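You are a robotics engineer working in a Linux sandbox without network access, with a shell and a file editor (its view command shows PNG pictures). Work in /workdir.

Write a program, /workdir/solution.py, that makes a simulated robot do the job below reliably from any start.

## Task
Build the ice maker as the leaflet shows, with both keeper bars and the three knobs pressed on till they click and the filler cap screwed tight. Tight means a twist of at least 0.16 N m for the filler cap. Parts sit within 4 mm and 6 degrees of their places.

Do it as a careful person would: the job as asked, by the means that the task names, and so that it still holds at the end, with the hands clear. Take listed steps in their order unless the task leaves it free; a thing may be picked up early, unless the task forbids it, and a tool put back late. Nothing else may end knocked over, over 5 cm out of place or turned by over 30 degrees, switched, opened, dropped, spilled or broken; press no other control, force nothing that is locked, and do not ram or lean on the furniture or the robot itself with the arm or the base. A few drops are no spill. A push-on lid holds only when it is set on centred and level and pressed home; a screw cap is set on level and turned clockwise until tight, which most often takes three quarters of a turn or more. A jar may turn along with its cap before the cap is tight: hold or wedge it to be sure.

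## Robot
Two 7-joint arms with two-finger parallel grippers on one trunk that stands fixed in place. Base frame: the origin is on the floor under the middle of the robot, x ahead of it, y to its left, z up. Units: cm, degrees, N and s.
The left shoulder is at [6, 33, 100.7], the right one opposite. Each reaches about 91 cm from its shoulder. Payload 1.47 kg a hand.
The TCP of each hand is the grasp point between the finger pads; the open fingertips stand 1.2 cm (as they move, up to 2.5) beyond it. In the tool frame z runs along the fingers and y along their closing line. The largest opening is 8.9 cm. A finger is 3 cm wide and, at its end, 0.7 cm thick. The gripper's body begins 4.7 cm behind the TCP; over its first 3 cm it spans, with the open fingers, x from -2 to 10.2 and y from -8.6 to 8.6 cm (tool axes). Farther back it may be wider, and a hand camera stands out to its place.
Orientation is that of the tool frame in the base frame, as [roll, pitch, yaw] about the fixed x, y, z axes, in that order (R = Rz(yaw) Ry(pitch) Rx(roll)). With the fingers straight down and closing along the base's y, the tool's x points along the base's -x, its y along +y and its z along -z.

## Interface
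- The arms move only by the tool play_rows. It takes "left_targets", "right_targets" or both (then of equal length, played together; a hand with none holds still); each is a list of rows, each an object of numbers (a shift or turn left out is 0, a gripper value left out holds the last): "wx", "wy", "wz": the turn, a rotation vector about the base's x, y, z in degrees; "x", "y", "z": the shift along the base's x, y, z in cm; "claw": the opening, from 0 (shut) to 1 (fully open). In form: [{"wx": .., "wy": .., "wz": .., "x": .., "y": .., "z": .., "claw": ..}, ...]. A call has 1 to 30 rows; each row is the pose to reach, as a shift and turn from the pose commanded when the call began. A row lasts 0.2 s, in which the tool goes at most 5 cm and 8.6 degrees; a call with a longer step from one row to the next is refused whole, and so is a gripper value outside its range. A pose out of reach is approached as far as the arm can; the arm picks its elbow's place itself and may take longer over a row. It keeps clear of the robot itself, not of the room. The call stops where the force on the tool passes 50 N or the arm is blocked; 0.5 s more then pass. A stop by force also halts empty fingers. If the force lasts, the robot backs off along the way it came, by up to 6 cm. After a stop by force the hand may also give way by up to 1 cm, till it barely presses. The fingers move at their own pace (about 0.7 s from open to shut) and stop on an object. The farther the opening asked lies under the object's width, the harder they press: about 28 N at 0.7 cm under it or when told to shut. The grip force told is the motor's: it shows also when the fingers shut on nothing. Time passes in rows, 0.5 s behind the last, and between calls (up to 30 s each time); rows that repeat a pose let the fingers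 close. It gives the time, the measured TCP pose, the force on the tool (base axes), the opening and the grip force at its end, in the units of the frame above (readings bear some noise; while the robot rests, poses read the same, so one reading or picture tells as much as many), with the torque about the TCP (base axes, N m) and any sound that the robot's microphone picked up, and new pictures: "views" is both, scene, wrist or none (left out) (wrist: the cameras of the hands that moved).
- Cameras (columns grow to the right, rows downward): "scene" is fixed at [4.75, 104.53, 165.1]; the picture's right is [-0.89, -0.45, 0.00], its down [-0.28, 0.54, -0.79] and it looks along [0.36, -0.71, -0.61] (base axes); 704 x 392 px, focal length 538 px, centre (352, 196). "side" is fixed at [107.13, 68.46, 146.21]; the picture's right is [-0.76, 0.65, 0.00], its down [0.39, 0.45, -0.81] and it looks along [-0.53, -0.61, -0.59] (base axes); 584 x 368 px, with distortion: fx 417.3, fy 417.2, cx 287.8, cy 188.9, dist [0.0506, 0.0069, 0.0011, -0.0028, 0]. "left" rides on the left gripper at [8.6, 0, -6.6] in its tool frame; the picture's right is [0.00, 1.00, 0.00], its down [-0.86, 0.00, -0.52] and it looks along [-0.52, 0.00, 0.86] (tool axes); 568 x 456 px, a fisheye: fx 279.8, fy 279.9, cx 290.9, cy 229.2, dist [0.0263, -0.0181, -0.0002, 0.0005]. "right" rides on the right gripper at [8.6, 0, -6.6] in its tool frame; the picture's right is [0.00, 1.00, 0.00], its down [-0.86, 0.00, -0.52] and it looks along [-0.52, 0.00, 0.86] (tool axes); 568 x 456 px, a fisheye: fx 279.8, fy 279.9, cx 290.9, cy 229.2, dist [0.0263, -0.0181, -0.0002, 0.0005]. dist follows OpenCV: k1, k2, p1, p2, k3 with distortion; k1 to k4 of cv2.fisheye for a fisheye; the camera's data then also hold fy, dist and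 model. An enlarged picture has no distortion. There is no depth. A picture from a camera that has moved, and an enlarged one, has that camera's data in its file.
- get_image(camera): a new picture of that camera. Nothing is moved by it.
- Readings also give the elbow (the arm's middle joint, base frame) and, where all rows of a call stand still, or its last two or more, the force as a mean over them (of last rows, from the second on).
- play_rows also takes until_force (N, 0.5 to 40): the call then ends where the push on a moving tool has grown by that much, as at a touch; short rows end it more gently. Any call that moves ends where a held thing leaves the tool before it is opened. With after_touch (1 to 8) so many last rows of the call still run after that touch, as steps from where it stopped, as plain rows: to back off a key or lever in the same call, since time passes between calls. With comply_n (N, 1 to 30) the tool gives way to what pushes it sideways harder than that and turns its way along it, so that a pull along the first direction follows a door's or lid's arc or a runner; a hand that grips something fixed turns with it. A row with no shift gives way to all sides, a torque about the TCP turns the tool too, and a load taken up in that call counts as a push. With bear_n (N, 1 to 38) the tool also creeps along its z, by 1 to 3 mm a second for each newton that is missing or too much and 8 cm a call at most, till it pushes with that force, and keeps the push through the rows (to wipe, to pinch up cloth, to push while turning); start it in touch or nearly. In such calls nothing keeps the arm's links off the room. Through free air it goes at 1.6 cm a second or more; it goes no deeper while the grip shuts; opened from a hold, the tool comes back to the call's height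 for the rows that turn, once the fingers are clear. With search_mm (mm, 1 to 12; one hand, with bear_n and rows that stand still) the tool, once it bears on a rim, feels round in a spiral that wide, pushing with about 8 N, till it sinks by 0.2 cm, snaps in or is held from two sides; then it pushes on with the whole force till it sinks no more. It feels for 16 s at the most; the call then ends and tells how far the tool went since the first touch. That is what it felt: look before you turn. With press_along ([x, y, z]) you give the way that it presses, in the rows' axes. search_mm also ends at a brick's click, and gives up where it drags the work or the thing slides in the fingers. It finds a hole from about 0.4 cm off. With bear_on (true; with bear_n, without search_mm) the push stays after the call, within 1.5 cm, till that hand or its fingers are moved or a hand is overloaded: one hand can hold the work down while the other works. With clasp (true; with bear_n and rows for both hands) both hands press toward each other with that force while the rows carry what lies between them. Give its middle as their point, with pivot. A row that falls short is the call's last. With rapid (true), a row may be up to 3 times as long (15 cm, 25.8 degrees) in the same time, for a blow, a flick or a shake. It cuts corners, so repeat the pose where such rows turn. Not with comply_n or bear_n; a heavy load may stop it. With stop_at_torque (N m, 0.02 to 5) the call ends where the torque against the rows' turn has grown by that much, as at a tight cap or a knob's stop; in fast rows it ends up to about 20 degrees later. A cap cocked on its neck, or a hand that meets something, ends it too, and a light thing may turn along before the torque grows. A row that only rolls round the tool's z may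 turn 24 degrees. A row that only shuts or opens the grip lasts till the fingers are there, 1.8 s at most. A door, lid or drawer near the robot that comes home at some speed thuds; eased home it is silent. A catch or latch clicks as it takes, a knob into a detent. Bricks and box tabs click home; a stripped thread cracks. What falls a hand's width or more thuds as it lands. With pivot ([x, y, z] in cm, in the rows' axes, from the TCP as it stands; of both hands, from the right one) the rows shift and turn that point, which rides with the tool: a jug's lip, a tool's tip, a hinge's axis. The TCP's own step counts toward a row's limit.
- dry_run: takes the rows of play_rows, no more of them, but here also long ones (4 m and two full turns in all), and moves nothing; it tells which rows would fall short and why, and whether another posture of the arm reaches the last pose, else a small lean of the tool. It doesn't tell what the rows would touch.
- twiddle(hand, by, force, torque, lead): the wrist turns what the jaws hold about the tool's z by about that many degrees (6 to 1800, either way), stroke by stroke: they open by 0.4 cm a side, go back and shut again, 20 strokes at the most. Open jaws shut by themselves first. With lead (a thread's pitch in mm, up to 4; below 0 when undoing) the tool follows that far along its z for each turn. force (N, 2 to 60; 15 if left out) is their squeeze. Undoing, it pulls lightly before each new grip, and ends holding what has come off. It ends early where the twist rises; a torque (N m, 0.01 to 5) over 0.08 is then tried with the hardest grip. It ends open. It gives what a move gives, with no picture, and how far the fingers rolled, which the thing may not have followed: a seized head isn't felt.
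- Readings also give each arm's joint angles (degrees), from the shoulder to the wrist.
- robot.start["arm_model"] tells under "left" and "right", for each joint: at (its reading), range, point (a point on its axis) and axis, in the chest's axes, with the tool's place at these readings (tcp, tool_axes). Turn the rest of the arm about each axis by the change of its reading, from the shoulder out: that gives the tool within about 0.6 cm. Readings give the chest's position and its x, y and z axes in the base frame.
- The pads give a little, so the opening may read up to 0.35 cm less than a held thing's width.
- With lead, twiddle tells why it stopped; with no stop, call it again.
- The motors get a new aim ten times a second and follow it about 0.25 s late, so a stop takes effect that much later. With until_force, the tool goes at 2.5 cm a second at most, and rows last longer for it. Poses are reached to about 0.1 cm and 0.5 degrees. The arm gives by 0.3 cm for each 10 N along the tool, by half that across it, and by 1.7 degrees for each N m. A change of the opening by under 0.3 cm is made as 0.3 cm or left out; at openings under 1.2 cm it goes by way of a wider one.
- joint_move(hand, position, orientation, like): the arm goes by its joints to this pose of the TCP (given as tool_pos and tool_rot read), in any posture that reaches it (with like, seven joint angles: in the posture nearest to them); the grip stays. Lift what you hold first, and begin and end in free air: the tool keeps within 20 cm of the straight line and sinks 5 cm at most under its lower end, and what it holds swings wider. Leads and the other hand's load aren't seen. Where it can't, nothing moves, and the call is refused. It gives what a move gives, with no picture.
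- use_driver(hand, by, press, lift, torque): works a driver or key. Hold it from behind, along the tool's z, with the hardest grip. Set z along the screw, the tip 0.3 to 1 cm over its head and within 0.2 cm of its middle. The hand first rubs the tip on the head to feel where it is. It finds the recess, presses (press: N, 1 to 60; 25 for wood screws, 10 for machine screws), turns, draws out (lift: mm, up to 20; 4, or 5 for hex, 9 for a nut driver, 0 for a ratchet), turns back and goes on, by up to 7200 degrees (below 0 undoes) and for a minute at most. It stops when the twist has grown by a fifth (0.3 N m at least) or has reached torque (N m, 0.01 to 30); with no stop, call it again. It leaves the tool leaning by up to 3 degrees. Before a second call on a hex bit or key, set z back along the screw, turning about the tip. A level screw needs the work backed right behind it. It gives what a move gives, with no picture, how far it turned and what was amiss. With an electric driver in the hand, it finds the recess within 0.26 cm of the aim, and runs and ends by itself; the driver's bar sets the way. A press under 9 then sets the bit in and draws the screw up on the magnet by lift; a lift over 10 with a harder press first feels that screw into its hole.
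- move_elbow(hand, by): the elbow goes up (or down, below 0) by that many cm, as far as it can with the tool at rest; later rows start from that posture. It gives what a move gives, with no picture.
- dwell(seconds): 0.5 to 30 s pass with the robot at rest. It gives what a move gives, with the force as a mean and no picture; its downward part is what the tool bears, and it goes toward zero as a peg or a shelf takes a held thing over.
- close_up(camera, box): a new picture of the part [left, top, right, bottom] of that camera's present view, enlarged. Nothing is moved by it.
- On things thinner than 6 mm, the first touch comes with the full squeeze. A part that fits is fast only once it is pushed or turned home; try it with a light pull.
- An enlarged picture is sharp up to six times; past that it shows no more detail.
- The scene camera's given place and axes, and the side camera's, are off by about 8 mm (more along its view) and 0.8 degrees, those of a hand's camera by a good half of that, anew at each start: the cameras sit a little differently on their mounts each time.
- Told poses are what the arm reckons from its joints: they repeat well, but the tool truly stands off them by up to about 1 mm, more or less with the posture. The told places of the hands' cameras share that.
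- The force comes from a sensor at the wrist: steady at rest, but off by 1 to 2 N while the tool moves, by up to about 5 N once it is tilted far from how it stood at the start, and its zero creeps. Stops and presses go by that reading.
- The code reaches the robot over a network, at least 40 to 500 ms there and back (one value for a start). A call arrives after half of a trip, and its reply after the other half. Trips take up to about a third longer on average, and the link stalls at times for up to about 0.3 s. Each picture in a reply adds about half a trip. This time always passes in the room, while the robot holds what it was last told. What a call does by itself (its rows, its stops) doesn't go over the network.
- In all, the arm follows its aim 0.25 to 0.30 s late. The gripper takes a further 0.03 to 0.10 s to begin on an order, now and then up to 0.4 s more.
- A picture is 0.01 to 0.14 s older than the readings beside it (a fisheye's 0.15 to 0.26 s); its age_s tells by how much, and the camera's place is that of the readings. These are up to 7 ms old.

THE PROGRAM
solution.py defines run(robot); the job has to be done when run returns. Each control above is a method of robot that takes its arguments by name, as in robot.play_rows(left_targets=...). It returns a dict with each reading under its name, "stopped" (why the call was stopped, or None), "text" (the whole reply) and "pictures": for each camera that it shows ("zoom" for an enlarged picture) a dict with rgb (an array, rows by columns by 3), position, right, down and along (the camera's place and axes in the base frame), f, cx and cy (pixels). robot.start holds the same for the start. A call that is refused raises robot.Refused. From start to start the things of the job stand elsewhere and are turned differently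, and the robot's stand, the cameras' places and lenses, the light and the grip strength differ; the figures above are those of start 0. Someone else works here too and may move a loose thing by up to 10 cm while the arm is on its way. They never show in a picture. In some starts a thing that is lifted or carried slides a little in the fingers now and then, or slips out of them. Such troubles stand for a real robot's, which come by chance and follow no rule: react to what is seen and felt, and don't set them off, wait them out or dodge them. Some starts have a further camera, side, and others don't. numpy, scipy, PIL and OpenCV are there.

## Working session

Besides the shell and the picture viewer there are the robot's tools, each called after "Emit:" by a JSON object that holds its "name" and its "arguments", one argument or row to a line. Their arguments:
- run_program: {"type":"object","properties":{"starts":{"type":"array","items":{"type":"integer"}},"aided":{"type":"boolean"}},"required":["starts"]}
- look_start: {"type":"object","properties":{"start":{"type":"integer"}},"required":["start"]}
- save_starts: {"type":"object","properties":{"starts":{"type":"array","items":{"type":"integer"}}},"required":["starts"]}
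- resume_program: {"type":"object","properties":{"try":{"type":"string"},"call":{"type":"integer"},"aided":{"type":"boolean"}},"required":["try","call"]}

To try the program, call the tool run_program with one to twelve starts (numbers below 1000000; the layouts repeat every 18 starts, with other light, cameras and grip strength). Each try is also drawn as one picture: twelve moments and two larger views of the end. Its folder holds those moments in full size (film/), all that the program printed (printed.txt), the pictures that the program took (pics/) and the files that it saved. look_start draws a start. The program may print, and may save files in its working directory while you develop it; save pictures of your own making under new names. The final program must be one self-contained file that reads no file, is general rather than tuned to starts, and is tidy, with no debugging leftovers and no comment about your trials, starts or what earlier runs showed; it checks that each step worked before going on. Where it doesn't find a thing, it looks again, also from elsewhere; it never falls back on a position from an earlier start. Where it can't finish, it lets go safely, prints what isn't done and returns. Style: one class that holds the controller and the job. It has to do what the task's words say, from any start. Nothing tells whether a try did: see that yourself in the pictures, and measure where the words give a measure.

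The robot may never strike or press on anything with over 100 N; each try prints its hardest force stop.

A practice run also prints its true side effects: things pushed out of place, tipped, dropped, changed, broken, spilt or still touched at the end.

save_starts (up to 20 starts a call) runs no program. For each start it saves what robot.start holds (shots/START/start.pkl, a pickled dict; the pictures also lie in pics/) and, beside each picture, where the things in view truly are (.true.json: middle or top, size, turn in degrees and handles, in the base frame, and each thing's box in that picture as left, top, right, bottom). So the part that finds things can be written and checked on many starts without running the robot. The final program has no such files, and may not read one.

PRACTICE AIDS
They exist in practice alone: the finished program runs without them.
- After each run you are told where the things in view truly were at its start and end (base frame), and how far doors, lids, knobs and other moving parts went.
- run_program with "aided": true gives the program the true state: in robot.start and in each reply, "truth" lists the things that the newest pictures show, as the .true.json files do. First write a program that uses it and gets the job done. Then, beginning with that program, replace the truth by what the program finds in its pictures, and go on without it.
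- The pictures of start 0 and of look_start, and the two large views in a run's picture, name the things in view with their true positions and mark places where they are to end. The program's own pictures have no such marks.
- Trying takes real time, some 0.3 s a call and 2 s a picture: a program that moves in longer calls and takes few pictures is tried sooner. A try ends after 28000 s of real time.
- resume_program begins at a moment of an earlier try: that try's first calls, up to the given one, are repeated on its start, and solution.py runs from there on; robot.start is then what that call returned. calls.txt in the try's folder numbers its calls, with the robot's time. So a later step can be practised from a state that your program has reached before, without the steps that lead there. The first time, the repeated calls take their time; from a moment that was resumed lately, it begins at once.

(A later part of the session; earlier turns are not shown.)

```bash
cd /workdir; cat p3_job.py | sed -n 1,600p
```

```text
# ---------------------------------------------------------------------------- the parts

def grips(place, headings, width, leans=(0, 12, 24)):
    """Tool poses in a part's axes. A lean adds reach and leaves the fingertips where they are."""
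    tip = fingertip(width)
    return [downward(vec(*place) + Z * (1.5 * np.sin(np.radians(lean)) - tip), heading, lean)
            @ pose(-tip * Z) for lean in leans for heading in headings]


def part(name, shape, hand, grips, opening, width, twins=(0,), base=0, aim=(0, 0, 7), back=0):
    """`opening` and `width` are the jaws' before and in the grip, `twins` the yaws at which the
    part is the same, `base` its origin's height over what it lies on. It is aimed from `aim` off
    its seat, and `back` farther from the camera, so that both show."""
    places = shape.edges[:, :3]
    size = np.ptp(places, axis=0)
    is_round, is_long = len(twins) > 2, size.max() > 10
    step = 360 if is_round else 3 if is_long else 15
    return Record(name=name, shape=shape, hand=hand, grips=grips, opening=opening, width=width,
                  twins=twins, base=base, aim=vec(*aim), back=back, is_round=is_round,
                  is_long=is_long, apart=max(2.5, 0.8 * size[:2].min()), widest=width + 0.3,
                  yaws=range(0, 360 // len(twins), step))


def extent(part, m):
    return carried(m, part.shape.edges[:, :3])


def fallen(upright, tilt, middle, width, tipping=80, yaw=0):
    """A part that has come to lie tilted about the x axis, and is righted by `tipping` it back.

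    Its origin is the point `middle` at which it is gripped: a round part across that axis, with a
    hand that leans, and a long part, which is first turned by `yaw`, with a hand that rolls.
    """
    lie = pose(turn=X * tilt) @ pose(turn=Z * yaw) @ pose(-vec(*middle))
    on_end = tilt == 180 or upright is KNOB
    if upright.is_long:
        holds = [pose(turn=X * (tilt - 90)) @ downward((0, 0, 0), heading) for heading in (0, 180)]
    else:
        holds = [downward((0, 0, 0), 90, -25), downward((0, 0, 0), 270, tipping - 25)][:2 - on_end]
    way = part(upright.name, placed(upright.shape, lie), upright.hand,
               [hold @ pose((0.3 - fingertip(width)) * Z) for hold in holds], width + 2, width,
               ANY_YAW if on_end else (0,), base=-extent(upright, lie)[:, 2].min())
    way.tipping = tipping
    return way


def hemmed_in(way):
    """A small part that lies too near the frame for its usual grips. A leaning hand takes it from
    any side, whichever way it lies, to lay it down elsewhere."""
    places = way.shape.edges[:, :3]
    foot = (places.min(0) + places.max(0)) / 2 * (1, 1, 0) - way.base * Z
    holds = [downward(foot + height * Z, heading, lean) @ pose(-2.1 * Z)
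             for lean, height in ((-25, 1.3), (35, 1.5), (55, 1.75)) for heading in range(0, 360, 15)]
    way = part(way.name, way.shape, way.hand, holds, np.ptp(places, axis=0).max() + 2.4, 1.0,
               base=way.base)
    way.tipping, way.widest = 0, way.opening - 0.5
    return way


ANY_YAW = range(0, 360, 30)
FRAME = part("frame", frame_model(), "left",
             grips((0, 6.3, 8.7), (0, 180), 1.4) + grips((0, -6.3, 8.7), (0, 180), 1.4),
             4.5, 1.4)
DRAWER = part("drawer", drawer_model(), "left", grips((0, -7.15, 3.6), (0, 180), 1.7, (0, 12)),
              4.0, 1.68, aim=(0, -15.4, 0.9))
TRAY = part("tray", tray_model(), "right", grips((0, 0, 4.8), (270, 90), 0.4),
            2.5, 0.4, aim=(0, 0, 6))
BAR = part("keeper bar", bar_model(), "right", grips((0, 0, 2.75), (180,), 1.4),
           2.8, 1.4, (0, 180), aim=(0, 0, 3.6))
KNOB = part("knob", knob_model(), "right",
            grips((0, -0.4, 1.55), (270,), 2.7, (0, 25)) + grips((0, -0.4, 1.55), (90,), 2.7, (0,)),
            4.2, 2.68, base=1.39, aim=(0, -3.6, 0))
COVER = part("cover", cover_model(), "left", grips((0, 0, 4.5), (270, 90), 4.2),
             6.5, 4.2, (0, 180), back=6)
STRAINER = part("strainer", strainer_model(), "right", grips((0, 0, 4.3), (215,), 1.0),
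                3.0, 1.0, ANY_YAW, back=4)
CAP = part("filler cap", cap_model(), "right", grips((0, 0, 2.9), (215,), 4.9),
           7.5, 4.92, ANY_YAW, back=4)
CAP_ON_NECK = part(CAP.name, CAP.shape, "left", grips((0, 0, 2.9), (205,), 4.9, (0,)), 6.5, 4.92)

UPRIGHT = {p.name: p for p in (FRAME, DRAWER, TRAY, BAR, KNOB, COVER, STRAINER, CAP)}
FALLEN = [fallen(KNOB, 90, (0, 0, 0), 2.7), fallen(KNOB, -90, (0, 0, 0), 2.7),
          fallen(STRAINER, 73, (0, 0, 1.6), 3.85), fallen(STRAINER, 141, (0, 0, 1.6), 3.85),
          fallen(CAP, 90, (0, 0, 1.55), 4.92), fallen(CAP, 180, (0, 0, 1.55), 4.92),
          fallen(TRAY, 81, (1.2, 0, 1.1), 2.15, 35, 90), fallen(TRAY, 81, (-1.2, 0, 1.1), 2.15, 35, -90),
          fallen(BAR, 90, (0, 0, 0.6), 1.15, 52)]

COLUMNS = (6.6, 0, -6.6)
SEATS = {  # in the frame's axes
    DRAWER.name: [pose((0, 0, 0.5))],
    TRAY.name: [pose((x, 0, 6.55)) for x in COLUMNS],
    BAR.name: [pose((0, y, 9.2)) for y in (6.3, -6.3)],
    KNOB.name: [pose((x, -8.7, 8.33)) for x in COLUMNS],
    COVER.name: [pose((0, 0, 10.2))],
    STRAINER.name: [pose((0, 0, 12.68))],
    CAP.name: [pose((0, 0, 13.75))],  # before it is turned down
}
SHAFT = shaft_model()
HANDLE = placed(DRAWER.shape, SEATS[DRAWER.name][0]).solids
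FOOTPRINT = rectangle(-10.6, 10.6, -7, 7)
FRAME_BULK = [box(-10.6, 10.6, -9.8, 7, 0, 12)]
TABLE_HEIGHT = 74.0
BOARD = 0.8  # thickness of the boards that the parts come on
PRESS_FORCE = 37  # at which a press without a click is given up
CAP_TORQUE = 0.25  # N m, with a margin over what counts as tight
POSE_SCATTER = (0.04, 0.1)  # cm and degrees, of the hand's told pose
ON_PARTS, ON_FRAME = 2.8, (6.5, 9, 12.3)  # heights at which a falling part may come to rest
OVER_PARTS = 6  # height at which a carried part clears the others
CELL = 0.5  # of the map of the table
WRIST = 24.7  # behind the TCP
EASY_SPAN = 32, 66  # level distances from shoulder to wrist at which the arm works freely

# `swivel` (right and left on the table) keeps the elbow up and off the wall, `posture` starts the
# search for joint angles, and `branch` tells which way the first three joints are to turn.
ARMS = {
    "left": Record(shoulder=vec(6, 33, 0), swivel=(15, 15), posture=(-50, 15, 50, 110, -10, 70, 0),
                   branch=(0, 0, 0), park=downward((42, 42, 104), 180)),
    "right": Record(shoulder=vec(6, -33, 0), swivel=(62, 38), posture=(-90, -55, 95, 110, 55, 75, 0),
                    branch=(-90, -55, 95), park=downward((42, -30, 104), 180)),
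}


def away_from_camera(tool):
    return -unit(tool[:3, 0] * (1, 1, 0))


def above(grasp):
    """The tool pose from which the camera has a part in sight that is gripped at `grasp`."""
    return shifted(grasp, 7 * Z + 3 * away_from_camera(grasp))


# ---------------------------------------------------------------------------- the job

class IceMakerJob:
    """Drives the two arms through the steps of the leaflet."""

    def __init__(self, robot):
        self.robot = robot
        self.state = robot.start
        self.troubles = RuntimeError, LookupError, robot.Refused
        self.mounts = dict.fromkeys(ARMS, CAMERA_MOUNT)
        self.table = TABLE_HEIGHT
        self.wood = None  # the blueness below which a pixel shows the table
        self.grid = table_grid((55, 5), 50, self.table, CELL)
        self.seen = self.bare = None  # maps of the table
        self.edge = None  # x of the table's near edge
        self.frame = None
        self.stand = None  # where the frame was set down
        self.built = []  # (part, seat)
        self.loose = []  # records of part, pose and score
        self.held = None  # record of part, pose in the tool, and where it was taken
        self.left_at = None  # where the part in work left the hand
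        self.upset = False  # whether parts in work may lie on a wrong side or on other things
        self.missed = []  # poses at which a grip for the part in work has failed
        self.vacant = []  # flat places that parts were taken from
        self.way_out = None  # (hand, tool pose) to go back to after a setback
        self.clicked = False  # whether a click was heard since the part in work was aimed
        self.cap_tight = False

    # ------------------------------------------------------------------------ kinematics

    def tool(self, hand):
        m = pose(self.state[f"{hand}_tool_pos"])
        m[:3, :3] = Rotation.from_euler("xyz", self.state[f"{hand}_tool_rot"], True).as_matrix()
        return m

    def opening(self, hand):
        return self.state[f"{hand}_gripper_width"]

    def chain(self, hand, angles):
        """The joints' places and axes, and the tool's pose, at these joint angles."""
        arm = self.robot.start["arm_model"][hand]
        m, places, axes = pose(self.state["chest position"]), [], []
        for at, point, axis, angle in zip(arm["at"], arm["point"], arm["axis"], angles):
            places.append(carried(m, point))
            axes.append(m[:3, :3] @ axis)
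            m = m @ pose(point, unit(vec(*axis)) * (angle - at)) @ pose(-vec(*point))
        tool = pose(arm["tcp"])
        tool[:3, :3] = np.transpose(arm["tool_axes"])
        return np.array(places), np.array(axes), m @ tool

    def joints_for(self, hand, goal):
        """Joint angles that reach a tool pose with some room to spare, or None."""
        angles = vec(*ARMS[hand].posture)
        swing = np.radians(np.interp(goal[1, 3], (-15, 5), ARMS[hand].swivel))
        for _ in range(60):
            places, axes, tool = self.chain(hand, angles)
            turn = turn_of(goal @ inv(tool))
            if abs(turn @ axes[6]) > 20:
                angles[6] += turn @ axes[6]
                continue
            miss = np.r_[goal[:3, 3] - tool[:3, 3], 30 * np.radians(turn),
                         10 * (swing - swivel(places))]
            if abs(miss).max() < 0.05:
                return self.best_branch(hand, angles)
            nudged = [places + 1e-4 * np.cross(axis, places - place) * (np.arange(7) > j)[:, None]
                      for j, (place, axis) in enumerate(zip(places, axes))]
            jacobian = np.r_[np.cross(axes, tool[:3, 3] - places).T, 30 * axes.T,
                             [[1e5 * (swivel(p) - swivel(places)) for p in nudged]]]
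            step = np.degrees(np.linalg.solve(jacobian.T @ jacobian + 0.5 * np.eye(7),
                                              jacobian.T @ miss))
            angles += step * min(1, 15 / abs(step).max())
        return None

    def best_branch(self, hand, angles):
        """Of the two ways that the shoulder gives one posture, the one that this arm keeps to."""
        low, high = np.transpose(self.robot.start["arm_model"][hand]["range"])
        twin = angles * (1, -1, 1, 1, 1, 1, 1) + (180, 0, 180, 0, 0, 0, 0)
        angles = min(((a + 180) % 360 - 180 for a in (angles, twin)),
                     key=lambda a: norm(a[:3] - ARMS[hand].branch))
        usable = (angles > low + 6).all() and (angles < high - 6).all() and angles[3] > 22
        return angles if usable else None

    def reaches(self, hand, *goals):
        return all(self.joints_for(hand, goal) is not None for goal in goals)

    def within_reach(self, hand, goal):
        """The pose, drawn toward the shoulder as far as needed, and the joint angles for it."""
        inward = unit((ARMS[hand].shoulder - goal[:3, 3]) * (1, 1, 0))
        for distance in range(0, 20, 2):
            angles = self.joints_for(hand, shifted(goal, inward * distance))
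            if angles is not None:
                return shifted(goal, inward * distance), angles
        raise RuntimeError("out of reach")

    def route(self, hand, goal, rider):
        """Tool poses toward a goal, along which a pose that rides in the hand goes straight.

        They turn the way that the wrist allows, and keep the arm from folding or stretching.
        """
        def outward(tool):
            return (carried(tool, -WRIST * Z) - ARMS[hand].shoulder) * (1, 1, 0)

        start = self.tool(hand)
        end, angles = self.within_reach(hand, goal)
        spin = heading_of(end) - heading_of(start)
        wrist_axis = self.chain(hand, angles)[1][6]
        roll = (angles[6] - self.state[f"{hand}_joint angles"][6]) * np.sign(wrist_axis[2])
        spin += 360 * round((roll - spin) / 360)
        steps = 2 + int(max(abs(spin) / 6.4, norm((end - start)[:2, 3]) / 2.4))
        path = [spun(between(start @ rider, spun(end @ rider, -spin), share), spin * share)
                @ inv(rider) for share in np.linspace(0, 1, steps)]
        for m, even in zip(path, np.linspace(norm(outward(start)), norm(outward(end)), steps)):
            span = norm(outward(m))
            allowed = np.clip(span, min(even, EASY_SPAN[0]), max(even, EASY_SPAN[1]))
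            m[:3, 3] += unit(outward(m)) * (allowed - span)
        return path

    # ------------------------------------------------------------------------ motion

    def command(self, control, **arguments):
        """Has the robot act, keeps its readings and listens for a click."""
        self.state = getattr(self.robot, control)(**arguments)
        self.clicked |= any(line.startswith("heard") and ("snap" in line or "click" in line)
                            for line in self.state["text"].splitlines())

    def move(self, hand, *goals, pace=3.0, spin=6.5, rest=1, opening=None, **options):
        """Goes straight through these tool poses; tells whether something stopped it.

        `pace` and `spin` are the longest shift and turn of a row; `rest` rows stand at the end.
        """
        path, last = [], self.tool(hand)
        for goal in goals:
            distance, angle = gap(last, goal)
            n = int(max(distance / pace, angle / spin)) + 1
            path += [between(last, goal, k / n) for k in range(1, n + 1)]
            last = goal
        path += [last] * rest
        while path:
            start, rows = self.tool(hand), []
            while path and len(rows) < 30 and gap(start, path[0])[1] < 170:
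                m = path.pop(0)
                step = np.r_[m[:3, 3] - start[:3, 3], turn_of(m @ inv(start))]
                rows.append(dict(zip(("x", "y", "z", "wx", "wy", "wz"), step.tolist())))
            if opening is not None:
                rows[0]["claw"] = opening / FULL_OPENING
            self.command("play_rows", **{f"{hand}_targets": rows}, **options)
            if self.state["stopped"]:
                return True
        return False

    def go(self, hand, *goals, **options):
        """A move that must arrive."""
        if self.move(hand, *goals, **options):
            raise RuntimeError(self.state["stopped"])
        if not is_near(self.tool(hand), goals[-1], 2, 5):
            raise RuntimeError("the arm fell short")

    def settle(self, hand, goal):
        for _ in range(3):
            if not is_near(self.tool(hand), goal, 0.04, 0.25):
                self.go(hand, goal)

    def nudge(self, **shifts):
< truncated lines 295-339 >
...ol = self.tool(hand)
        rays = carried(inv(tool @ self.mounts[hand]), points)
        depths = np.maximum(rays[:, 2:], 3)
        low = np.maximum(((rays[:, :2] - margin) / depths).min(0), (-1.3, -1.3))
        high = np.minimum(((rays[:, :2] + margin) / depths).max(0), (1.3, 0.7))
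        low, high = np.minimum(low, high - 0.35), np.maximum(high, low + 0.35)
        flat = np.dstack(np.meshgrid(*np.linspace(low, high, 5).T))
        off_axis = norm(flat, axis=2, keepdims=True) + 1e-9
        pixels = (lens["cx"], lens["cy"]) + lens["f"] * flat * np.arctan(off_axis) / off_axis
        corners = vec(pixels[:, 0, 0].max(), pixels[0, :, 1].max(),
                      pixels[:, -1, 0].min(), pixels[-1, :, 1].min())
        corners = corners.clip(0, lens["rgb"].shape[1::-1] * 2)
        reply = self.robot.close_up(camera=hand, box=corners.astype(int).tolist())
        return make_view(reply["pictures"]["zoom"], tool, self.mounts[hand], self.opening(hand))

    def overview(self, hand, x, y, height=44):
        """A wide picture from above a place on the table."""
        self.park("left" if hand == "right" else "right")
        tool = downward((x, y, self.table + height), 180, 20) @ pose(-CAMERA_MOUNT[:3, 3])
        self.fly(hand, self.within_reach(hand, tool)[0], FULL_OPENING)
        return self.look(hand, [(x, y, self.table)], 0.62 * height)

    def hover(self, part, at, grasp):
        """A close picture of a part, from above the pose in which it is gripped."""
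        self.approach(part, above(grasp))
        return self.look(part.hand, extent(part, at), 2)

    def view_frame(self, hand, heading, lean):
        """A picture of the whole frame, with the hand at this heading and lean."""
        tool = downward(carried(self.frame, 6 * Z), heading, lean) @ pose(-CAMERA_MOUNT[:3, 3])
        tool = shifted(tool, -26 * (tool @ CAMERA_MOUNT)[:3, 2])
        self.fly(hand, self.within_reach(hand, tool)[0], FULL_OPENING)
        return self.look(hand, extent(FRAME, self.frame), 1.5)

    def assembly(self, whole=False):
        """A model of what is built. Unless `whole`, parts with play only hide the others."""
        members = [(p is BAR or p is COVER or whole, placed(p.shape, seat))
                   for p, seat in self.built]
        members += [(True, placed(SHAFT, seat)) for p, seat in self.built if p is TRAY]
        return joined([FRAME.shape] + [shape for firm, shape in members if firm],
                      [shape for firm, shape in members if not firm])

    def in_the_way(self):
        return [] if self.frame is None else [(self.assembly(), self.frame)]

    def cleared(self, tool, body, way, margin):
        """The tool pose, shifted along a way until these points of it are clear of the assembly."""
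        solids = FRAME_BULK + self.assembly().solids
        while clearance(carried(inv(self.frame) @ tool, body), solids) < margin:
            tool = shifted(tool, way)
        return tool

    def measure(self, view, part, guess):
        """The best fit of a loose part that lies about at the guess, if it is a plausible one.

        It is taken to lie level, on the table or a board, unless another pose fits clearly better.
        """
        def tilted(m, shift, tilt):
            tilts = tilt * (part is not BAR) + 0.1, tilt * (part is not KNOB) + 0.1
            return fit(view, part.shape, m, (0.5, 0.5, shift, *tilts, turn), others, m)

        others = [] if part is FRAME else self.in_the_way()
        yaws, turn = ((0, 180) if part is TRAY else (0,)), 3
        if not part.is_long and not part.is_round:
            yaws, turn = range(0, 360, 45), 15
        best = level = best_of(fit(view, part.shape, spun(levelled(guess), yaw),
                                   (0.5, 0.5, 0.4, 0.2, 0.2, turn), others) for yaw in yaws)
        if level and part is not FRAME:
            rise = level.pose[2, 3] - part.base - self.table
            height = self.table + part.base + BOARD * (rise > BOARD / 2)
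            flat = rise < 2 * BOARD and fit(view, part.shape, levelled(level.pose, height),
                                            (0.3, 0.3, 0.02, 0.1, 0.1, turn / 3), others)
            turned = spun(guess, yaw_of(level.pose) - yaw_of(guess))
            best = favoured(flat, level, tilted(turned, 0.4, 3 if part.is_long else 10))
            if best.agreement < 0.75 and self.upset:
                best = favoured(best, tilted(guess, 0.8, 10), tilted(best.pose, 0.8, 10))
        if not best or best.agreement < 0.5:
            return None
        is_sharp = best.agreement > 0.85 and best.count > 90  # then glare may wash the colour out
        if best.tint < (0.2 if is_sharp else 0.55) and part is not DRAWER:
            return None
        best.part = part
        return None if others and self.is_illusion(view, best) else best

    def is_illusion(self, view, found):
        """Whether a find is a piece of the assembly, or lies where the fingers found nothing."""
        name, back = found.part.name, inv(self.frame)
        seats = [self.frame @ seat for kind, seat in self.built if kind.name == name]
        marks = carried(back @ found.pose, found.part.shape.marks)
        behind = hidden(marks, carried(back, view.camera[:3, 3]), self.assembly().solids, 0.05)
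        return (behind.mean() > 0.6 or any(gap(found.pose, seat)[0] < 2.5 for seat in seats)
                or (name == KNOB.name and clearance(marks, HANDLE) < 0.3)
                or sum(gap(found.pose, m)[0] < 1 for m in self.missed) > 1)

    def spot(self, view, part, regions, count):
        """The likeliest parts of a kind in regions (height, centre, radius) of a picture."""
        ways = [UPRIGHT[part.name]] + [way for way in FALLEN if self.upset and way.name == part.name]
        guesses = [(way, guess) for way in ways for height, *region in regions
                   for guess in scan(view, way.shape, pose(Z * (self.table + way.base + height)),
                                     *region, way.yaws, count + 3)]
        if part is DRAWER:  # its model also matches the frame's walls
            guesses = [(way, m) for way, m in guesses if norm((m - self.frame)[:2, 3]) > 9]
        return distinct(filter(None, (self.measure(view, *guess) for guess in guesses)),
                        part.apart)[:count]

    def in_view(self, view):
        """The centre and radius of the table's part that a picture shows."""
        height, width = view.image.shape[:2]
        ray = view.camera[:3, :3] @ np.r_[(vec(width, height) / 2 - view.centre) / view.f, 1]
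        depth = (self.table - view.camera[2, 3]) / ray[2]
        return view.camera[:3, 3] + ray * depth, min(36, 0.6 * depth * width / view.f)

    def missing(self, part):
        return len(SEATS[part.name]) - sum(p is part for p, _ in self.built)

    def known(self, part):
        return [thing for thing in self.loose if thing.part.name == part.name]

    def take_note(self, view, part):
        """Adds what a picture shows of a kind of part to the list of loose things."""
        regions = [(0.6, *self.in_view(view))]
        if self.upset:
            regions.append((ON_PARTS, *self.in_view(view)))
        if self.upset and part is not KNOB and part is not DRAWER:
            regions += [(height, self.frame[:2, 3], 13) for height in ON_FRAME]
        count = self.missing(part) + self.upset
        self.loose += self.spot(view, part, regions, count)
        if self.left_at is not None:
            self.loose += filter(None, [self.measure(view, part, self.left_at)])
        self.keep_best(part, count)

    def keep_best(self, part, count):
        best = distinct(self.known(part), part.apart)[:count]
        self.loose = [thing for thing in self.loose if thing.part.name != part.name] + best

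    def sweep(self, hand, near):
        """Wide pictures of the whole bench, beginning near a place."""
        yield self.overview(hand, *near[:2], height=32)
        ys = (-28, -12, 4) if hand == "right" else (6, 24, 42)
        places = [vec(self.edge + x, y) for x in (10, 26) for y in ys]
        for place in sorted(places, key=lambda place: norm(place - near[:2])):
            yield self.overview(hand, *place, height=36)

    def fit_frame(self, view, guess, spread, others=()):
        return fit(view, self.assembly(), guess, (spread, spread, 0.04, 0.1, 0.1, 4 * spread), others)

    def track(self, view, others=(), spread=0.5):
        """Updates the frame's pose from a picture; tells whether it showed where expected."""
        found = self.fit_frame(view, self.frame, spread, others)
        if not found or found.agreement < 0.65 or found.count < 40:
            return False
        self.frame = levelled(found.pose, self.table)
        return True

    def find_frame(self, hand):
        """Looks for the frame, with all that is in it, round its last place."""
        for view in self.sweep(hand, self.frame[:3, 3]):
            guesses = scan(view, self.assembly(whole=True), pose(Z * self.table), self.frame[:2, 3],
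                           25, yaw_of(self.frame) + np.arange(-87, 90, 3), 6)
            fits = filter(None, (self.fit_frame(view, m, 0.5) for m in [self.frame, *guesses]))
            found = best_of(found for found in fits if found.count > 180)
            if found and found.agreement > (0.55 if is_near(found.pose, self.frame, 1, 4) else 0.8):
                self.frame = levelled(found.pose, self.table)
                return
        raise RuntimeError("the frame is not to be seen")

    def calibrate(self, hand, angles):
        """Finds how the camera sits on the hand, from views of the frame at these (heading, lean).

        This also gives the frame's pose and the table's height. Returns the views.
        """
        views = [self.view_frame(hand, heading, lean) for heading, lean in angles]
        mount, frame = self.mounts[hand], self.frame
        table_doubt = 0.15 if self.table == TABLE_HEIGHT else 0.03

        def misses(values, shots):
            error, standing = pose(values[:3], values[3:6]), pose(values[6:9], Z * values[9])
            rows = [values[:6] / 0.5, [(values[8] - self.table) / table_doubt]]
            for view, found in shots:
                m = view.camera @ inv(error) @ inv(view.camera) @ standing
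                miss = np.r_[m[:3, 3] - found.pose[:3, 3], turn_of(m @ inv(found.pose))]
                scatter = inv(found.certainty) + np.diag(np.repeat(POSE_SCATTER, 3) ** 2)
                rows.append(np.linalg.solve(np.linalg.cholesky(scatter), miss))
            return np.concatenate(rows)

        for spread in ((0.7, 0.7, 0.6, 1, 1, 2), (0.15, 0.15, 0.15, 0.4, 0.4, 0.4)):
            shots = [(view, fit(view, FRAME.shape, frame, spread)) for view in views]
            shots = [(view, found) for view, found in shots if found and found.agreement > 0.6]
            best = least_squares(misses, np.r_[np.zeros(6), frame[:3, 3], yaw_of(frame)],
                                 args=(shots,))
            mount, frame = mount @ pose(best.x[:3], best.x[3:6]), pose(best.x[6:9], Z * best.x[9])
            for view in views:
                view.camera = view.tool @ mount
        if len(shots) < 3 or best.cost > 20:
            raise RuntimeError("the views of the frame disagree")
        self.mounts[hand], self.frame, self.table = mount, frame, frame[2, 3]
        return views

    # ------------------------------------------------------------------------ the table

    def shows_table(self, view, points):
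        return blueness(sample(view.image, project(view, points)[None])[0]) < self.wood

    def chart(self, view):
        """Enters in the map where a picture shows bare table."""
        points = self.grid.reshape(-1, 3)
        seen = in_sight(view, points, [(FRAME.shape.solids, self.frame, 0.8)])
        bare = blueness(sample(view.image, project(view, self.grid))) < self.wood
        self.seen |= seen.reshape(bare.shape)
        self.bare |= seen.reshape(bare.shape) & bare

    def covered(self, m, hx, hy):
        """The cells of the map under a rectangle of these half sizes."""
        return (abs(carried(inv(m), self.grid)[..., :2]) < (hx, hy)).all(2)

    def room_map(self, bare):
        """For each cell the distance to the nearest obstacle; below zero within one."""
        free = cv2.medianBlur((bare | (self.grid[..., 0] < self.edge + 1.5)).astype(np.uint8), 3)
        outside, inside = (cv2.distanceTransform(cells, cv2.DIST_L2, 3) for cells in (free, 1 - free))
        return CELL * (outside - inside)

    def room_at(self, room, points):
        cells = np.round((points[..., :2] - self.grid[0, 0, :2]) / CELL).astype(int)
        cells = cells.clip(0, len(room) - 1)
        return room[cells[..., 1], cells[..., 0]].min(-1)

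    def free_place(self, yaw, wish, front, hand="left"):
        """A pose for the frame on bare table near a wished place, with room `front` cm ahead of
        it and within reach of the hand that is to work there."""
        drawers = [self.covered(thing.pose, 11, 9) for thing in self.loose if thing.part is DRAWER]
        taken = np.any([np.zeros_like(self.bare), *drawers], axis=0)
        now, later = self.room_map(self.bare & ~taken), self.room_map(self.bare | taken)
        best, places = None, vec(*wish, self.table) + rectangle(-2, 14, -16, 20)
        stretch = np.maximum(0, norm((places + 6.6 * X - ARMS[hand].shoulder)[:, :2], axis=1) - 71)
        for turn in (0, -8, 8, -16, 16):
            spin = pose(turn=Z * (yaw + turn))
            under = self.room_at(now, places[:, None] + carried(spin, FOOTPRINT))
            ahead = self.room_at(later, places[:, None]
                                 + carried(spin, rectangle(-10.2, 10.2, -7 - front, -7)))
            cost = 20 * np.maximum(0, 1.5 - under) + 3 * np.maximum(0, 1.5 - ahead) + 3 * stretch \
                + abs(places[:, :2] - wish) @ (0.5, 0.1) + abs(turn) / 8
            if best is None or cost.min() < best[0]:
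                best = cost.min(), under[cost.argmin()], shifted(spin, places[cost.argmin()])
        if best[1] < 0.4:
            raise RuntimeError("no room for the frame")
        return best[2]

    def faces_right(self, views):
        """Whether the drawer opening is on the side it is taken to be: the table shows through."""
        flipped, votes = self.frame @ pose(turn=Z * 180), 0
        for view in views:
            for sign, m, other in ((1, self.frame, flipped), (-1, flipped, self.frame)):
                points = carried(m, rectangle(-8, 8, -11, -8))
                through = in_sight(view, points, [(FRAME.shape.solids, m, 0.4)]) \
                    & hidden(carried(inv(other), points), carried(inv(other), view.camera[:3, 3]),
                             FRAME.shape.solids[1:2], 0)
                votes += sign * (self.shows_table(view, points) - 0.3)[through].sum()
        return votes >= 0

    def survey(self):
        """Finds the frame, the free table round it and the loose parts."""
        views = []
```

```bash
cd /workdir; cat p3_job.py | sed -n 600,1152p
```

```text
        views = []
        for x, y in ((52, 8), (62, 0), (44, 16), (56, 28), (48, -10)):
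            views.append(self.overview("left", x, y))
            frames = self.spot(views[-1], FRAME, [(0, *self.in_view(views[-1]))], 1)
            if frames and frames[0].score > 1:
                break
        else:
            raise RuntimeError("the frame is not to be seen")
        self.frame = levelled(frames[0].pose, self.table)
        self.wood = 0.62 * np.percentile(blueness(views[0].image), 15)
        self.seen, self.bare = np.zeros((2, *self.grid.shape[:2]), bool)
        self.chart(views[0])
        self.edge = self.grid[0, np.argmax(self.bare.sum(0) > 16), 0]
        views.append(self.overview("left", self.edge + 16, self.frame[1, 3] - 14))
        views.append(self.overview("left", self.edge + 22, 34))
        for view in views:
            self.chart(view)
        self.bare |= ~self.seen & self.covered(self.frame, 18, 14) | self.covered(self.frame, 11.6, 8)
        if not self.faces_right(views):
            self.frame = self.frame @ pose(turn=Z * 180)
        self.loose = []
        for view in views:
            self.take_note(view, DRAWER)
        self.take_note(views[-1], COVER)

    # ------------------------------------------------------------------------ handling

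    def elbow_room(self, part, tool, obstacles):
        """How far the open hand and its camera's sight stay from these (model, pose) in a grip."""
        outline = hand_outline(part.opening, part.width)
        sight = np.linspace((above(tool) @ CAMERA_MOUNT)[:3, 3], tool[:3, 3], 20)[:-4]
        swept = np.r_[carried(tool, outline), carried(above(tool), outline), sight]
        return min([clearance(carried(inv(m), swept), shape.solids) for shape, m in obstacles]
                   + [0.8])

    def awkwardness(self, part, tool, *later):
        """The cost of little room round the open hand, and of a twisted wrist there and later."""
        obstacles = [(thing.part.shape, thing.pose) for thing in self.loose]
        obstacles += [] if part is FRAME else self.in_the_way()
        twist = sum(angle_between(m[:2, 0], (m[:3, 3] - ARMS[part.hand].shoulder)[:2])
                    for m in (tool, *later))
        return twist / 100 - 6 * self.elbow_room(part, tool, obstacles)

    def plan_grip(self, part, lying, goal):
        """The part, its pose (of those that are alike) and a grip that reaches it and the goal."""
        def tools(start, grip):
            return [start @ grip, goal @ grip] if part is UPRIGHT[part.name] else [start @ grip]

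        def cost(option):
            lean, hides_bore = angle_between(option[1][:3, 2], -Z), option[1] is KNOB.grips[-1]
            return self.awkwardness(part, *tools(*option)) + lean / 8 + hides_bore

        options = [(lying @ pose(turn=Z * yaw), grip) for yaw in part.twins for grip in part.grips]
        for option in sorted(options, key=cost):
            places = tools(*option)
            if self.reaches(part.hand, places[0], *(shifted(m, Z * 7) for m in places)):
                return part, *option
        return None

    def plan_pick(self, part, lying, goal):
        """A plan for a grip, or else for drawing the part away from the frame first."""
        def has_room(way, tool):
            return self.elbow_room(way, tool, self.in_the_way()) > 0.2

        plan = self.plan_grip(part, lying, goal)
        if part.is_long or lying[2, 3] > self.table + 4 or plan and has_room(part, plan[1] @ plan[2]):
            return plan
        way, lying = hemmed_in(part), levelled(lying)
        way.grips = [grip for grip in way.grips if has_room(way, lying @ grip)]
        return self.plan_grip(way, lying, goal) or plan

    def recognise(self, part, way, lying, grip):
        """The best fit of a part from above a grip, or else from beside it, where the glare differs."""
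        grasp = lying @ grip
        aside = grasp[:3, 1] * np.copysign(6, grasp[:2, 1] @ (ARMS[way.hand].shoulder - grasp[:3, 3])[:2])
        for tool in (grasp, shifted(grasp, aside + 2 * Z)):
            view = self.hover(way, lying, tool)
            fits = [self.measure(view, part, lying)]
            if self.upset and not part.is_long:
                region = lying[2, 3] - part.base - self.table, lying[:2, 3], 6
                fits += self.spot(view, part, [region], 1)
            found = best_of(fits)
            if found and found.score > 0.9 and (found.key is None or found.key > 0.4):
                return found
        return None

    def examine(self, part, guess, goal):
        """Measures a loose part from close by. Returns the plan for gripping it, or None."""
        plan = self.plan_pick(part, guess, goal)
        for _ in range(3):
            found = plan and self.recognise(part, *plan)
            if not found:
                return None
            part, grasp = found.part, plan[1] @ plan[2]
            plan = self.plan_pick(part, found.pose, goal)
            if plan and is_near(grasp, plan[1] @ plan[2], 2.5, 35):
                break
        return plan

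    def locate(self, part, goal):
        """Finds a loose part: where it was noted, or else by looking round.

        One that has left the hand comes first, as it may lie in the way of the others.
        """
        views, near = None, vec(self.edge + 20, -20 if part.hand == "right" else 35)
        first = self.frame
        if self.left_at is not None:
            near, first = self.left_at[:3, 3], self.left_at
            if all(gap(thing.pose, first)[0] > 2 for thing in self.known(part)):
                self.take_note(self.overview(part.hand, *near[:2], height=32), part)
        while True:
            if self.known(part):
                thing = min(self.known(part),
                            key=lambda t: norm((t.pose - first)[:2, 3]) - 30 * t.score)
                self.loose = [other for other in self.loose if other is not thing]
                plan = self.examine(thing.part, thing.pose, goal)
                if plan:
                    return plan
                near = thing.pose[:3, 3]
                if views is not None:
                    continue
            views = views or self.sweep(part.hand, near)
            view = next(views, None)
            if view is None:
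                raise LookupError("it is not to be seen")
            self.take_note(view, part)

    def grasp(self, part, lying, grip):
        hand, goal = part.hand, lying @ grip
        ready = goal @ pose(-5 * Z)
        self.approach(part, ready)
        self.way_out = hand, self.tool(hand)
        self.missed.append(lying)
        if self.move(hand, ready, goal, until_force=5):
            if not is_near(self.tool(hand), goal, 0.5, 3):
                raise RuntimeError("the fingers met something")
            self.move(hand, self.tool(hand) @ pose(-0.15 * Z))
        self.set_opening(hand, 0)
        if not part.width - 0.3 < self.opening(hand) < part.widest:
            raise RuntimeError("the grip missed")
        self.missed.pop()
        self.held = Record(part=part, pose=inv(self.tool(hand)) @ lying, source=lying, setbacks=0)
        self.way_out = None
        if part.is_long and hand == "right" and lying[2, 3] < self.table + 1.5 * BOARD:
            self.vacant.append(lying[:3, 3])

    def holds(self):
        return self.held and self.opening(self.held.part.hand) > self.held.part.width - 0.3

    def held_pose(self):
        return self.tool(self.held.part.hand) @ self.held.pose

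    def move_held(self, goal, **options):
        """Moves the held part straight to a pose; tells whether something stopped it."""
        stopped = self.move(self.held.part.hand, goal @ inv(self.held.pose), **options)
        if not self.holds():
            raise RuntimeError("it slipped out")
        return stopped

    def carry(self, goal, lift=OVER_PARTS):
        """Takes the held part over the goal. It goes low and is turned before it reaches the
        frame, so that it takes little harm if it slips."""
        def at_lift(tool):
            return shifted(tool, Z * (self.table + part.base + lift - (tool @ rider)[2, 3]))

        def clear(tool, way):
            return tool if part is FRAME else self.cleared(tool, body, way, 1.5)

        part, rider = self.held.part, self.held.pose
        body = np.r_[extent(part, rider), hand_outline(part.width, part.width)]
        end = goal @ inv(rider)
        end = clear(raised_to(end, at_lift(end)[2, 3]), Z)
        side = self.frame[:3, 1]
        side = side * np.copysign(1, side @ (ARMS[part.hand].shoulder - self.frame[:3, 3]))
        is_beside = side @ (self.held_pose() - self.frame)[:3, 3] > 7
        gate = clear(at_lift(end), side) if is_beside else end
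        path = [clear(at_lift(m), Z) for m in self.route(part.hand, gate, rider)]
        path = [raised_to(m, max(other[2, 3] for other in path[max(0, k - 1):k + 2]))
                for k, m in enumerate(path)]
        self.go(part.hand, self.within_reach(part.hand, path[0])[0], *path[1:],
                raised_to(path[-1], end[2, 3]), self.within_reach(part.hand, end)[0], pace=2.5)

    def aim(self, seat):
        """Holds the part just off its seat, with both measured in one picture."""
        part = self.held.part
        for _ in range(4):
            if self.move_held(self.aim_pose(seat), until_force=6):
                raise RuntimeError("something is in the way")
            self.way_out = part.hand, self.tool(part.hand)
            both = np.r_[extent(part, self.held_pose()), extent(part, self.frame @ seat)]
            view = self.look(part.hand, both, 2 if part.is_long else 4.5)
            self.measure_held(view)
            hides_frame = part is DRAWER
            if not hides_frame and not self.track(view, [(part.shape, self.held_pose())]):
                raise RuntimeError("the frame is not where it was")
            if is_near(self.held_pose(), self.aim_pose(seat), 0.7, 3):
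                return
        raise RuntimeError("the aim does not settle")

    def aim_pose(self, seat):
        part, m = self.held.part, self.frame @ seat
        shift = part.back * away_from_camera(m @ inv(self.held.pose))
        if part is BAR:
            shift = (self.frame - m)[:3, 3] * (0.4, 0.4, 0)
        return shifted(m @ pose(part.aim), shift)

    def measure_held(self, view):
        """Updates how the held part sits between the pads, along which it can slide and turn."""
        part = self.held.part
        spin = 0.5 if part is COVER else 0.05  # only its round neck can turn about the tool's axis
        best = favoured(*(fit(view, part.shape, self.held_pose(),
                              (slide, 0.04, slide, 0.5, turn, max(0.4, spin * turn)),
                              axes=view.tool @ pose(2 * Z))
                          for slide, turn in ((0.05, 1), (0.25, 3), (0.7, 10))))
        if best is None or best.agreement < 0.5:
            raise RuntimeError("it does not sit in the fingers as it should")
        self.held.pose = inv(view.tool) @ best.pose

    def lower(self, goal, force=4):
        """Lets the held part down on a pose; returns how far above it the part came to rest."""
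        self.settle(self.held.part.hand, shifted(goal, Z * 2.2) @ inv(self.held.pose))
        self.move_held(shifted(goal, -0.4 * Z), pace=0.25, until_force=force)
        return (self.held_pose() - goal)[2, 3]

    def let_go(self, retreat=5 * Z):
        part, self.left_at = self.held.part, self.held_pose()
        self.held = self.way_out = None
        self.set_opening(part.hand, part.opening)
        self.move(part.hand, shifted(self.tool(part.hand), retreat))

    def press_home(self, way, **steps):
        """Presses with the shut right fingers on a part that lies at `way`, harder by these steps
        of the hands, and eases off again. Tells whether it has clicked."""
        self.way_out = "right", self.tool("right")
        self.set_opening("right", 0)
        if self.opening("right") > 0.5:
            raise RuntimeError("the fingers caught it again")
        unloaded = vec(*self.state["right_contact_force"])
        self.move("right", shifted(self.tool("right"), way), pace=0.25, until_force=6)
        for count in range(1, 13):
            self.nudge(**steps)
            force = norm(unloaded - self.state["right_contact_force"])
            if self.clicked or force > PRESS_FORCE or self.state["stopped"]:
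                break
        if not self.state["stopped"]:
            self.nudge(**{hand: -count * step for hand, step in steps.items()})
        self.move(*self.way_out, pace=1)
        self.way_out = None
        return self.clicked

    def put_back(self):
        held = self.held
        self.carry(held.source)
        self.move_held(shifted(held.source, -1.0 * Z), pace=0.5, until_force=4)
        self.let_go()
        self.loose.append(Record(part=held.part, pose=held.source, score=1))

    def tip_over(self):
        """Lays a part that had fallen on a vacant place, and turns it if it lay on a wrong side."""
        part, grip = self.held.part, inv(self.held.pose)
        self.move_held(shifted(self.held_pose(), -5 * self.tool(part.hand)[:3, 2]), until_force=8)
        goals = [pose(place + 4.5 * Z, Z * yaw) @ pose(turn=X * -part.tipping)
                 for place in self.vacant for yaw in ANY_YAW]
        for goal in sorted(goals, key=lambda m: self.awkwardness(part, shifted(m, -2 * Z) @ grip)):
            if self.reaches(part.hand, goal @ grip, shifted(goal, 6 * Z) @ grip):
                self.carry(goal)
                self.move_held(goal)
                self.move_held(shifted(goal, -4.6 * Z), pace=0.3, until_force=3)
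                self.let_go(-6 * self.tool(part.hand)[:3, 2])
                return
        raise RuntimeError("no room to turn it over")

    def recover(self, hand):
        """Backs off after a setback. A part still held is put back if it has had one before."""
        self.upset = True
        if not self.holds():
            if self.held:
                self.left_at, self.held = self.held_pose(), None
            self.set_opening(hand, min(FULL_OPENING, self.opening(hand) + 1.5))
        way_out, self.way_out = self.way_out, None
        if way_out:
            self.move(*way_out, pace=1)
        if self.held:
            self.held.setbacks += 1
            if self.held.setbacks > 1:
                self.put_back()

    def attempts(self, hand, what, step, count=6):
        """Tries a step until it goes through. A search in vain uses up several attempts."""
        failures = 0
        while failures < count:
            try:
                if failures:
                    self.recover(hand)
                if failures and not self.held:
                    self.find_frame(hand)
                return step()
            except self.troubles as trouble:
                print(f"{what}: {trouble}")
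                failures += 4 if isinstance(trouble, LookupError) else 1
        self.recover(hand)
        raise RuntimeError(f"{what} has failed too often")

    def check_seat(self, view, part, seat):
        """Judges whether a part that was let go sits in its place; if not, notes it as loose."""
        self.track(view, [(part.shape, self.frame @ seat)])
        found = favoured(*(fit(view, part.shape, self.frame @ seat, (shift,) * 3 + (turn,) * 3,
                               self.in_the_way()) for shift, turn in ((0.12, 1), (0.5, 4))))
        if found and found.agreement > 0.5:
            if is_near(found.pose, self.frame @ seat, 0.33, 3 if part.is_long else 5):
                return
            self.loose.append(Record(part=part, pose=found.pose, score=2))
        raise RuntimeError("it does not sit in its place")

    def bring(self, part, seat):
        """Fetches a part, unless it is held, and aims it at its seat. Returns the grip."""
        for _ in range(5):
            if not self.held:
                self.grasp(*self.locate(part, self.frame @ seat @ pose(part.aim)))
            if self.held.part is part:
                break
            self.tip_over()
        else:
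            raise RuntimeError("it does not come to lie the right way up")
        if gap(self.held_pose(), self.aim_pose(seat))[0] > 6:
            self.carry(self.aim_pose(seat))
        self.aim(seat)
        self.clicked = False
        return inv(self.held.pose)

    # ------------------------------------------------------------------------ the steps

    def move_frame(self, yaw, wish, front, hand):
        """Stands the frame on a free place, in two lifts if no one grip reaches both places."""
        goal = self.free_place(yaw, wish, front, hand)
        if not self.plan_grip(FRAME, self.frame, goal):
            halfway = yaw_of(between(self.frame, goal, 0.5))
            self.lift_frame_to(self.free_place(halfway, (self.edge + 14, wish[1]), 0))
        self.lift_frame_to(goal)

    def lift_frame_to(self, goal):
        def step():
            if not self.held:
                plan = self.examine(FRAME, self.frame, goal)
                if not plan:
                    raise RuntimeError("it is not where it was")
                self.frame = plan[1]
                self.grasp(*plan)
            rider = self.held.pose
            swept = np.concatenate([carried(tool @ rider, np.r_[FOOTPRINT, FOOTPRINT - Y])
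                                    for tool in self.route("left", goal @ inv(rider), rider)])
            is_free = self.room_at(self.room_map(self.bare), swept) > 0.5
            self.carry(goal, 1.5 if is_free else OVER_PARTS)
            self.frame = levelled(self.held_pose(), self.table)
            self.lower(goal, 5)
            self.frame = self.stand = goal
            self.let_go()

        self.attempts("left", "moving the frame", step)
        self.left_at, self.upset = None, False

    def stand_frame_for_drawer(self):
        """Turns the frame's opening toward the robot, with room for the drawer in front of it."""
        self.survey()
        for _ in range(3):
            self.move_frame(-90, (max(55, self.edge + 20), 8), 14, "left")
            views = self.attempts("left", "calibrating", lambda: self.calibrate(
                "left", ((180, 31), (270, 5), (90, 45), (20, 0))))
            if self.faces_right(views):
                return
            self.frame = self.frame @ pose(turn=Z * 180)
        raise RuntimeError("the frame's opening is not to be seen")

    def insert_drawer(self, part, seat):
        """Leads the drawer in as far as the hand can follow it, then pushes it home."""
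        if not self.held and not is_near(self.frame, self.stand, 3, 12):
            self.stand_frame_for_drawer()
        elif not self.held and self.left_at is not None and self.push_drawer_home("left"):
            return
        self.bring(part, seat)
        self.settle("left", self.frame @ seat @ pose((0, -14.4, 0.25)) @ inv(self.held.pose))
        self.move_held(self.frame @ seat @ pose((0, -9.5, 0.25)), pace=0.5, until_force=5)
        self.move_held(self.frame @ seat @ pose((0, -9.5, -0.3)), pace=0.2, until_force=3)
        self.let_go()
        if not self.push_drawer_home("left"):
            raise RuntimeError("it is not in the frame")

    def push_drawer_home(self, hand):
        """Pushes with the open fingers beside the handle; tells whether it is seen to be home."""
        def pusher(depth):
            return self.frame @ downward((0, -8.7 - depth, 3.3), 270, 35)

        pushed = False
        for _ in range(5):
            self.fly(hand, shifted(pusher(9), 13 * Z), FULL_OPENING)
            view = self.look(hand, np.r_[extent(FRAME, self.frame),
                                         extent(DRAWER, self.frame @ pose(-10 * Y))], 1)
            if not self.track(view, spread=1.2):
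                self.find_frame(hand)
                continue
            guesses = [self.frame @ pose((0, -depth, 0.5 - depth / 30), X * depth / 5)
                       for depth in range(0, 15, 2)]
            found = best_of(fit(view, DRAWER.shape, m, (0.15, 0.7, 0.1, 1, 0.3, 1.5),
                                [(FRAME.shape, self.frame)], m) for m in guesses)
            if not found or found.agreement < 0.5 or found.tint < 0.5:
                break
            depth = -(inv(self.frame) @ found.pose)[1, 3]
            if depth < (0.6 if pushed else 0.25):
                return True
            if depth > 12.6:
                self.loose.append(Record(part=DRAWER, pose=found.pose, score=2))
                break
            self.go(hand, shifted(pusher(depth + 2), 5 * Z))
            self.way_out = hand, self.tool(hand)
            self.go(hand, pusher(depth + 2), until_force=5)
            self.move(hand, pusher(-0.6), pace=0.4, rest=3, until_force=6)
            self.way_out, pushed = None, True
            self.go(hand, pusher(2.5), shifted(pusher(3), 6 * Z))
        return False

    def stand_frame_for_parts(self):
        """Turns the frame's front to the right, so that one hand can back what the other presses."""
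        self.move_frame(0, (self.edge + 13, -4), 5, "right")
        self.park("left")
        self.attempts("right", "calibrating", lambda: self.calibrate(
            "right", ((180, 31), (90, 5), (270, 45), (270, 0))))
        if not self.attempts("right", DRAWER.name, lambda: self.push_drawer_home("right")):
            print("The drawer is not seen to be home.")
        view = self.overview("right", self.edge + 22, -22)
        for kind in (TRAY, BAR, KNOB, STRAINER, CAP):
            self.take_note(view, kind)

    def insert_resting(self, part, seat):
        """Sets down a part that only lies in its seat, feeling for the seat if it rests high."""
        grip = self.bring(part, seat)
        if self.lower(self.frame @ seat) > 0.3:
            self.move(part.hand, rest=6, bear_n=8, search_mm=3, press_along=[0, 0, -1])
            if (self.held_pose() - self.frame @ seat)[2, 3] > 0.4:
                raise RuntimeError("it rests too high")
        self.let_go()
        self.check_seat(self.hover(part, self.frame @ seat, self.frame @ seat @ grip), part, seat)

    def insert_bar(self, part, seat):
        self.bring(part, seat)
        if self.lower(self.frame @ seat) > 0.45:
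            raise RuntimeError("the holes missed the pegs")
        self.let_go(1.8 * Z)
        if not self.press_home(-1.0 * Z, right=-0.35 * Z):
            self.loose.append(Record(part=part, pose=self.frame @ seat, score=2))
            raise RuntimeError("no click")

    def insert_knob(self, part, seat):
        """Sets a knob on its shaft and presses it home while the left hand backs the frame."""
        def way_left():
            return (self.frame @ seat - self.held_pose())[:3, 3] @ inward

        grip = self.bring(part, seat)
        inward = self.frame[:3, 1]
        brace = self.frame @ downward((0.9 * seat[0, 3], 9.3, 9.2), 270, -20)
        self.fly("left", shifted(brace, 2.5 * inward), 4)
        self.move("left", brace, pace=0.5, until_force=3)
        try:
            self.settle("right", self.frame @ seat @ pose(-2.2 * Y) @ grip)
            self.move_held(self.frame @ seat @ pose(0.5 * Y), pace=0.25, until_force=7)
            if way_left() > 0.3:
                self.move("right", rest=6, bear_n=12, search_mm=3, press_along=inward.tolist())
            if way_left() > 0.45:
                raise RuntimeError("the bore missed the shaft")
            self.let_go((carried(grip, 2.4 * Z)[1] + 4.1) * -inward)
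            clicked = self.press_home(2 * inward, right=0.4 * inward, left=-0.45 * inward)
        finally:
            self.move("left", shifted(brace, 4 * inward))
        view = self.view_frame("right", yaw_of(self.frame) + 270, 20)
        if not self.track(view, spread=1.2):
            self.find_frame("right")
        if not clicked:
            self.check_seat(view, part, seat)

    def screw_cap(self):
        """Turns the cap down in strokes, pressing so that the frame does not turn along."""
        def twist():
            return self.state["left_torque"][2] - unloaded

        self.park("right")
        part, grip = CAP_ON_NECK, CAP_ON_NECK.grips[0]
        at = self.frame @ SEATS[CAP.name][0]
        found = fit(self.hover(part, at, at @ grip), part.shape, at, (0.4, 0.4, 0.3, 2, 2, 0.1))
        if not found or found.agreement < 0.6:
            raise RuntimeError("it is not to be seen on the neck")
        start = levelled(found.pose) @ grip
        self.go("left", shifted(start, 4 * Z))
        self.way_out = "left", self.tool("left")
        self.go("left", start, until_force=5)
        for _ in range(9):
            self.settle("left", start)
            unloaded = self.state["left_torque"][2]
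            self.set_opening("left", 0)
            if self.move("left", spun(self.tool("left"), -116), spin=4, rest=0, bear_n=10,
                         stop_at_torque=CAP_TORQUE / 2):
                for _ in range(15):
                    self.command("play_rows", left_targets=[{"wz": -1.5}] * 3, bear_n=12)
                    if twist() > CAP_TORQUE:
                        self.cap_tight = True
                        break
            start = pose((self.tool("left") - start)[:3, 3]) @ start
            self.set_opening("left", part.opening)
            if self.cap_tight:
                break
            self.go("left", start, spin=20)
        else:
            raise RuntimeError("it does not get tight")
        self.way_out = None
        self.move("left", shifted(self.tool("left"), 6 * Z))

    def install(self, part, insert):
        """Has `insert` put all parts of a kind in their seats."""
        self.park("left" if part.hand == "right" else "right")
        for seat in SEATS[part.name]:
            self.attempts(part.hand, part.name, lambda: insert(part, seat), count=10)
            self.built.append((part, seat))
            self.keep_best(part, self.missing(part))
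            self.left_at, self.missed = None, []
        self.upset = False

    def build(self):
        self.stand_frame_for_drawer()
        self.install(DRAWER, self.insert_drawer)
        self.stand_frame_for_parts()
        self.install(TRAY, self.insert_resting)
        self.install(BAR, self.insert_bar)
        self.install(KNOB, self.insert_knob)
        self.install(COVER, self.insert_resting)
        self.install(STRAINER, self.insert_resting)
        self.install(CAP, self.insert_resting)
        self.attempts("left", "screwing the cap", self.screw_cap, count=3)

    def run(self):
        def lay_down():
            if self.held:
                self.put_back()

        for stage in (self.build, lay_down, lambda: self.park("right"), lambda: self.park("left")):
            try:
                stage()
            except self.troubles as trouble:
                print(f"Stopped: {trouble}")
        undone = [kind.name for kind in (DRAWER, TRAY, BAR, KNOB, COVER, STRAINER, CAP)
                  if self.missing(kind)] + ["screwing the cap tight"] * (not self.cap_tight)
        print("Not done: " + ", ".join(undone) if undone else "The ice maker is built.")


def run(robot):
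    IceMakerJob(robot).run()
```

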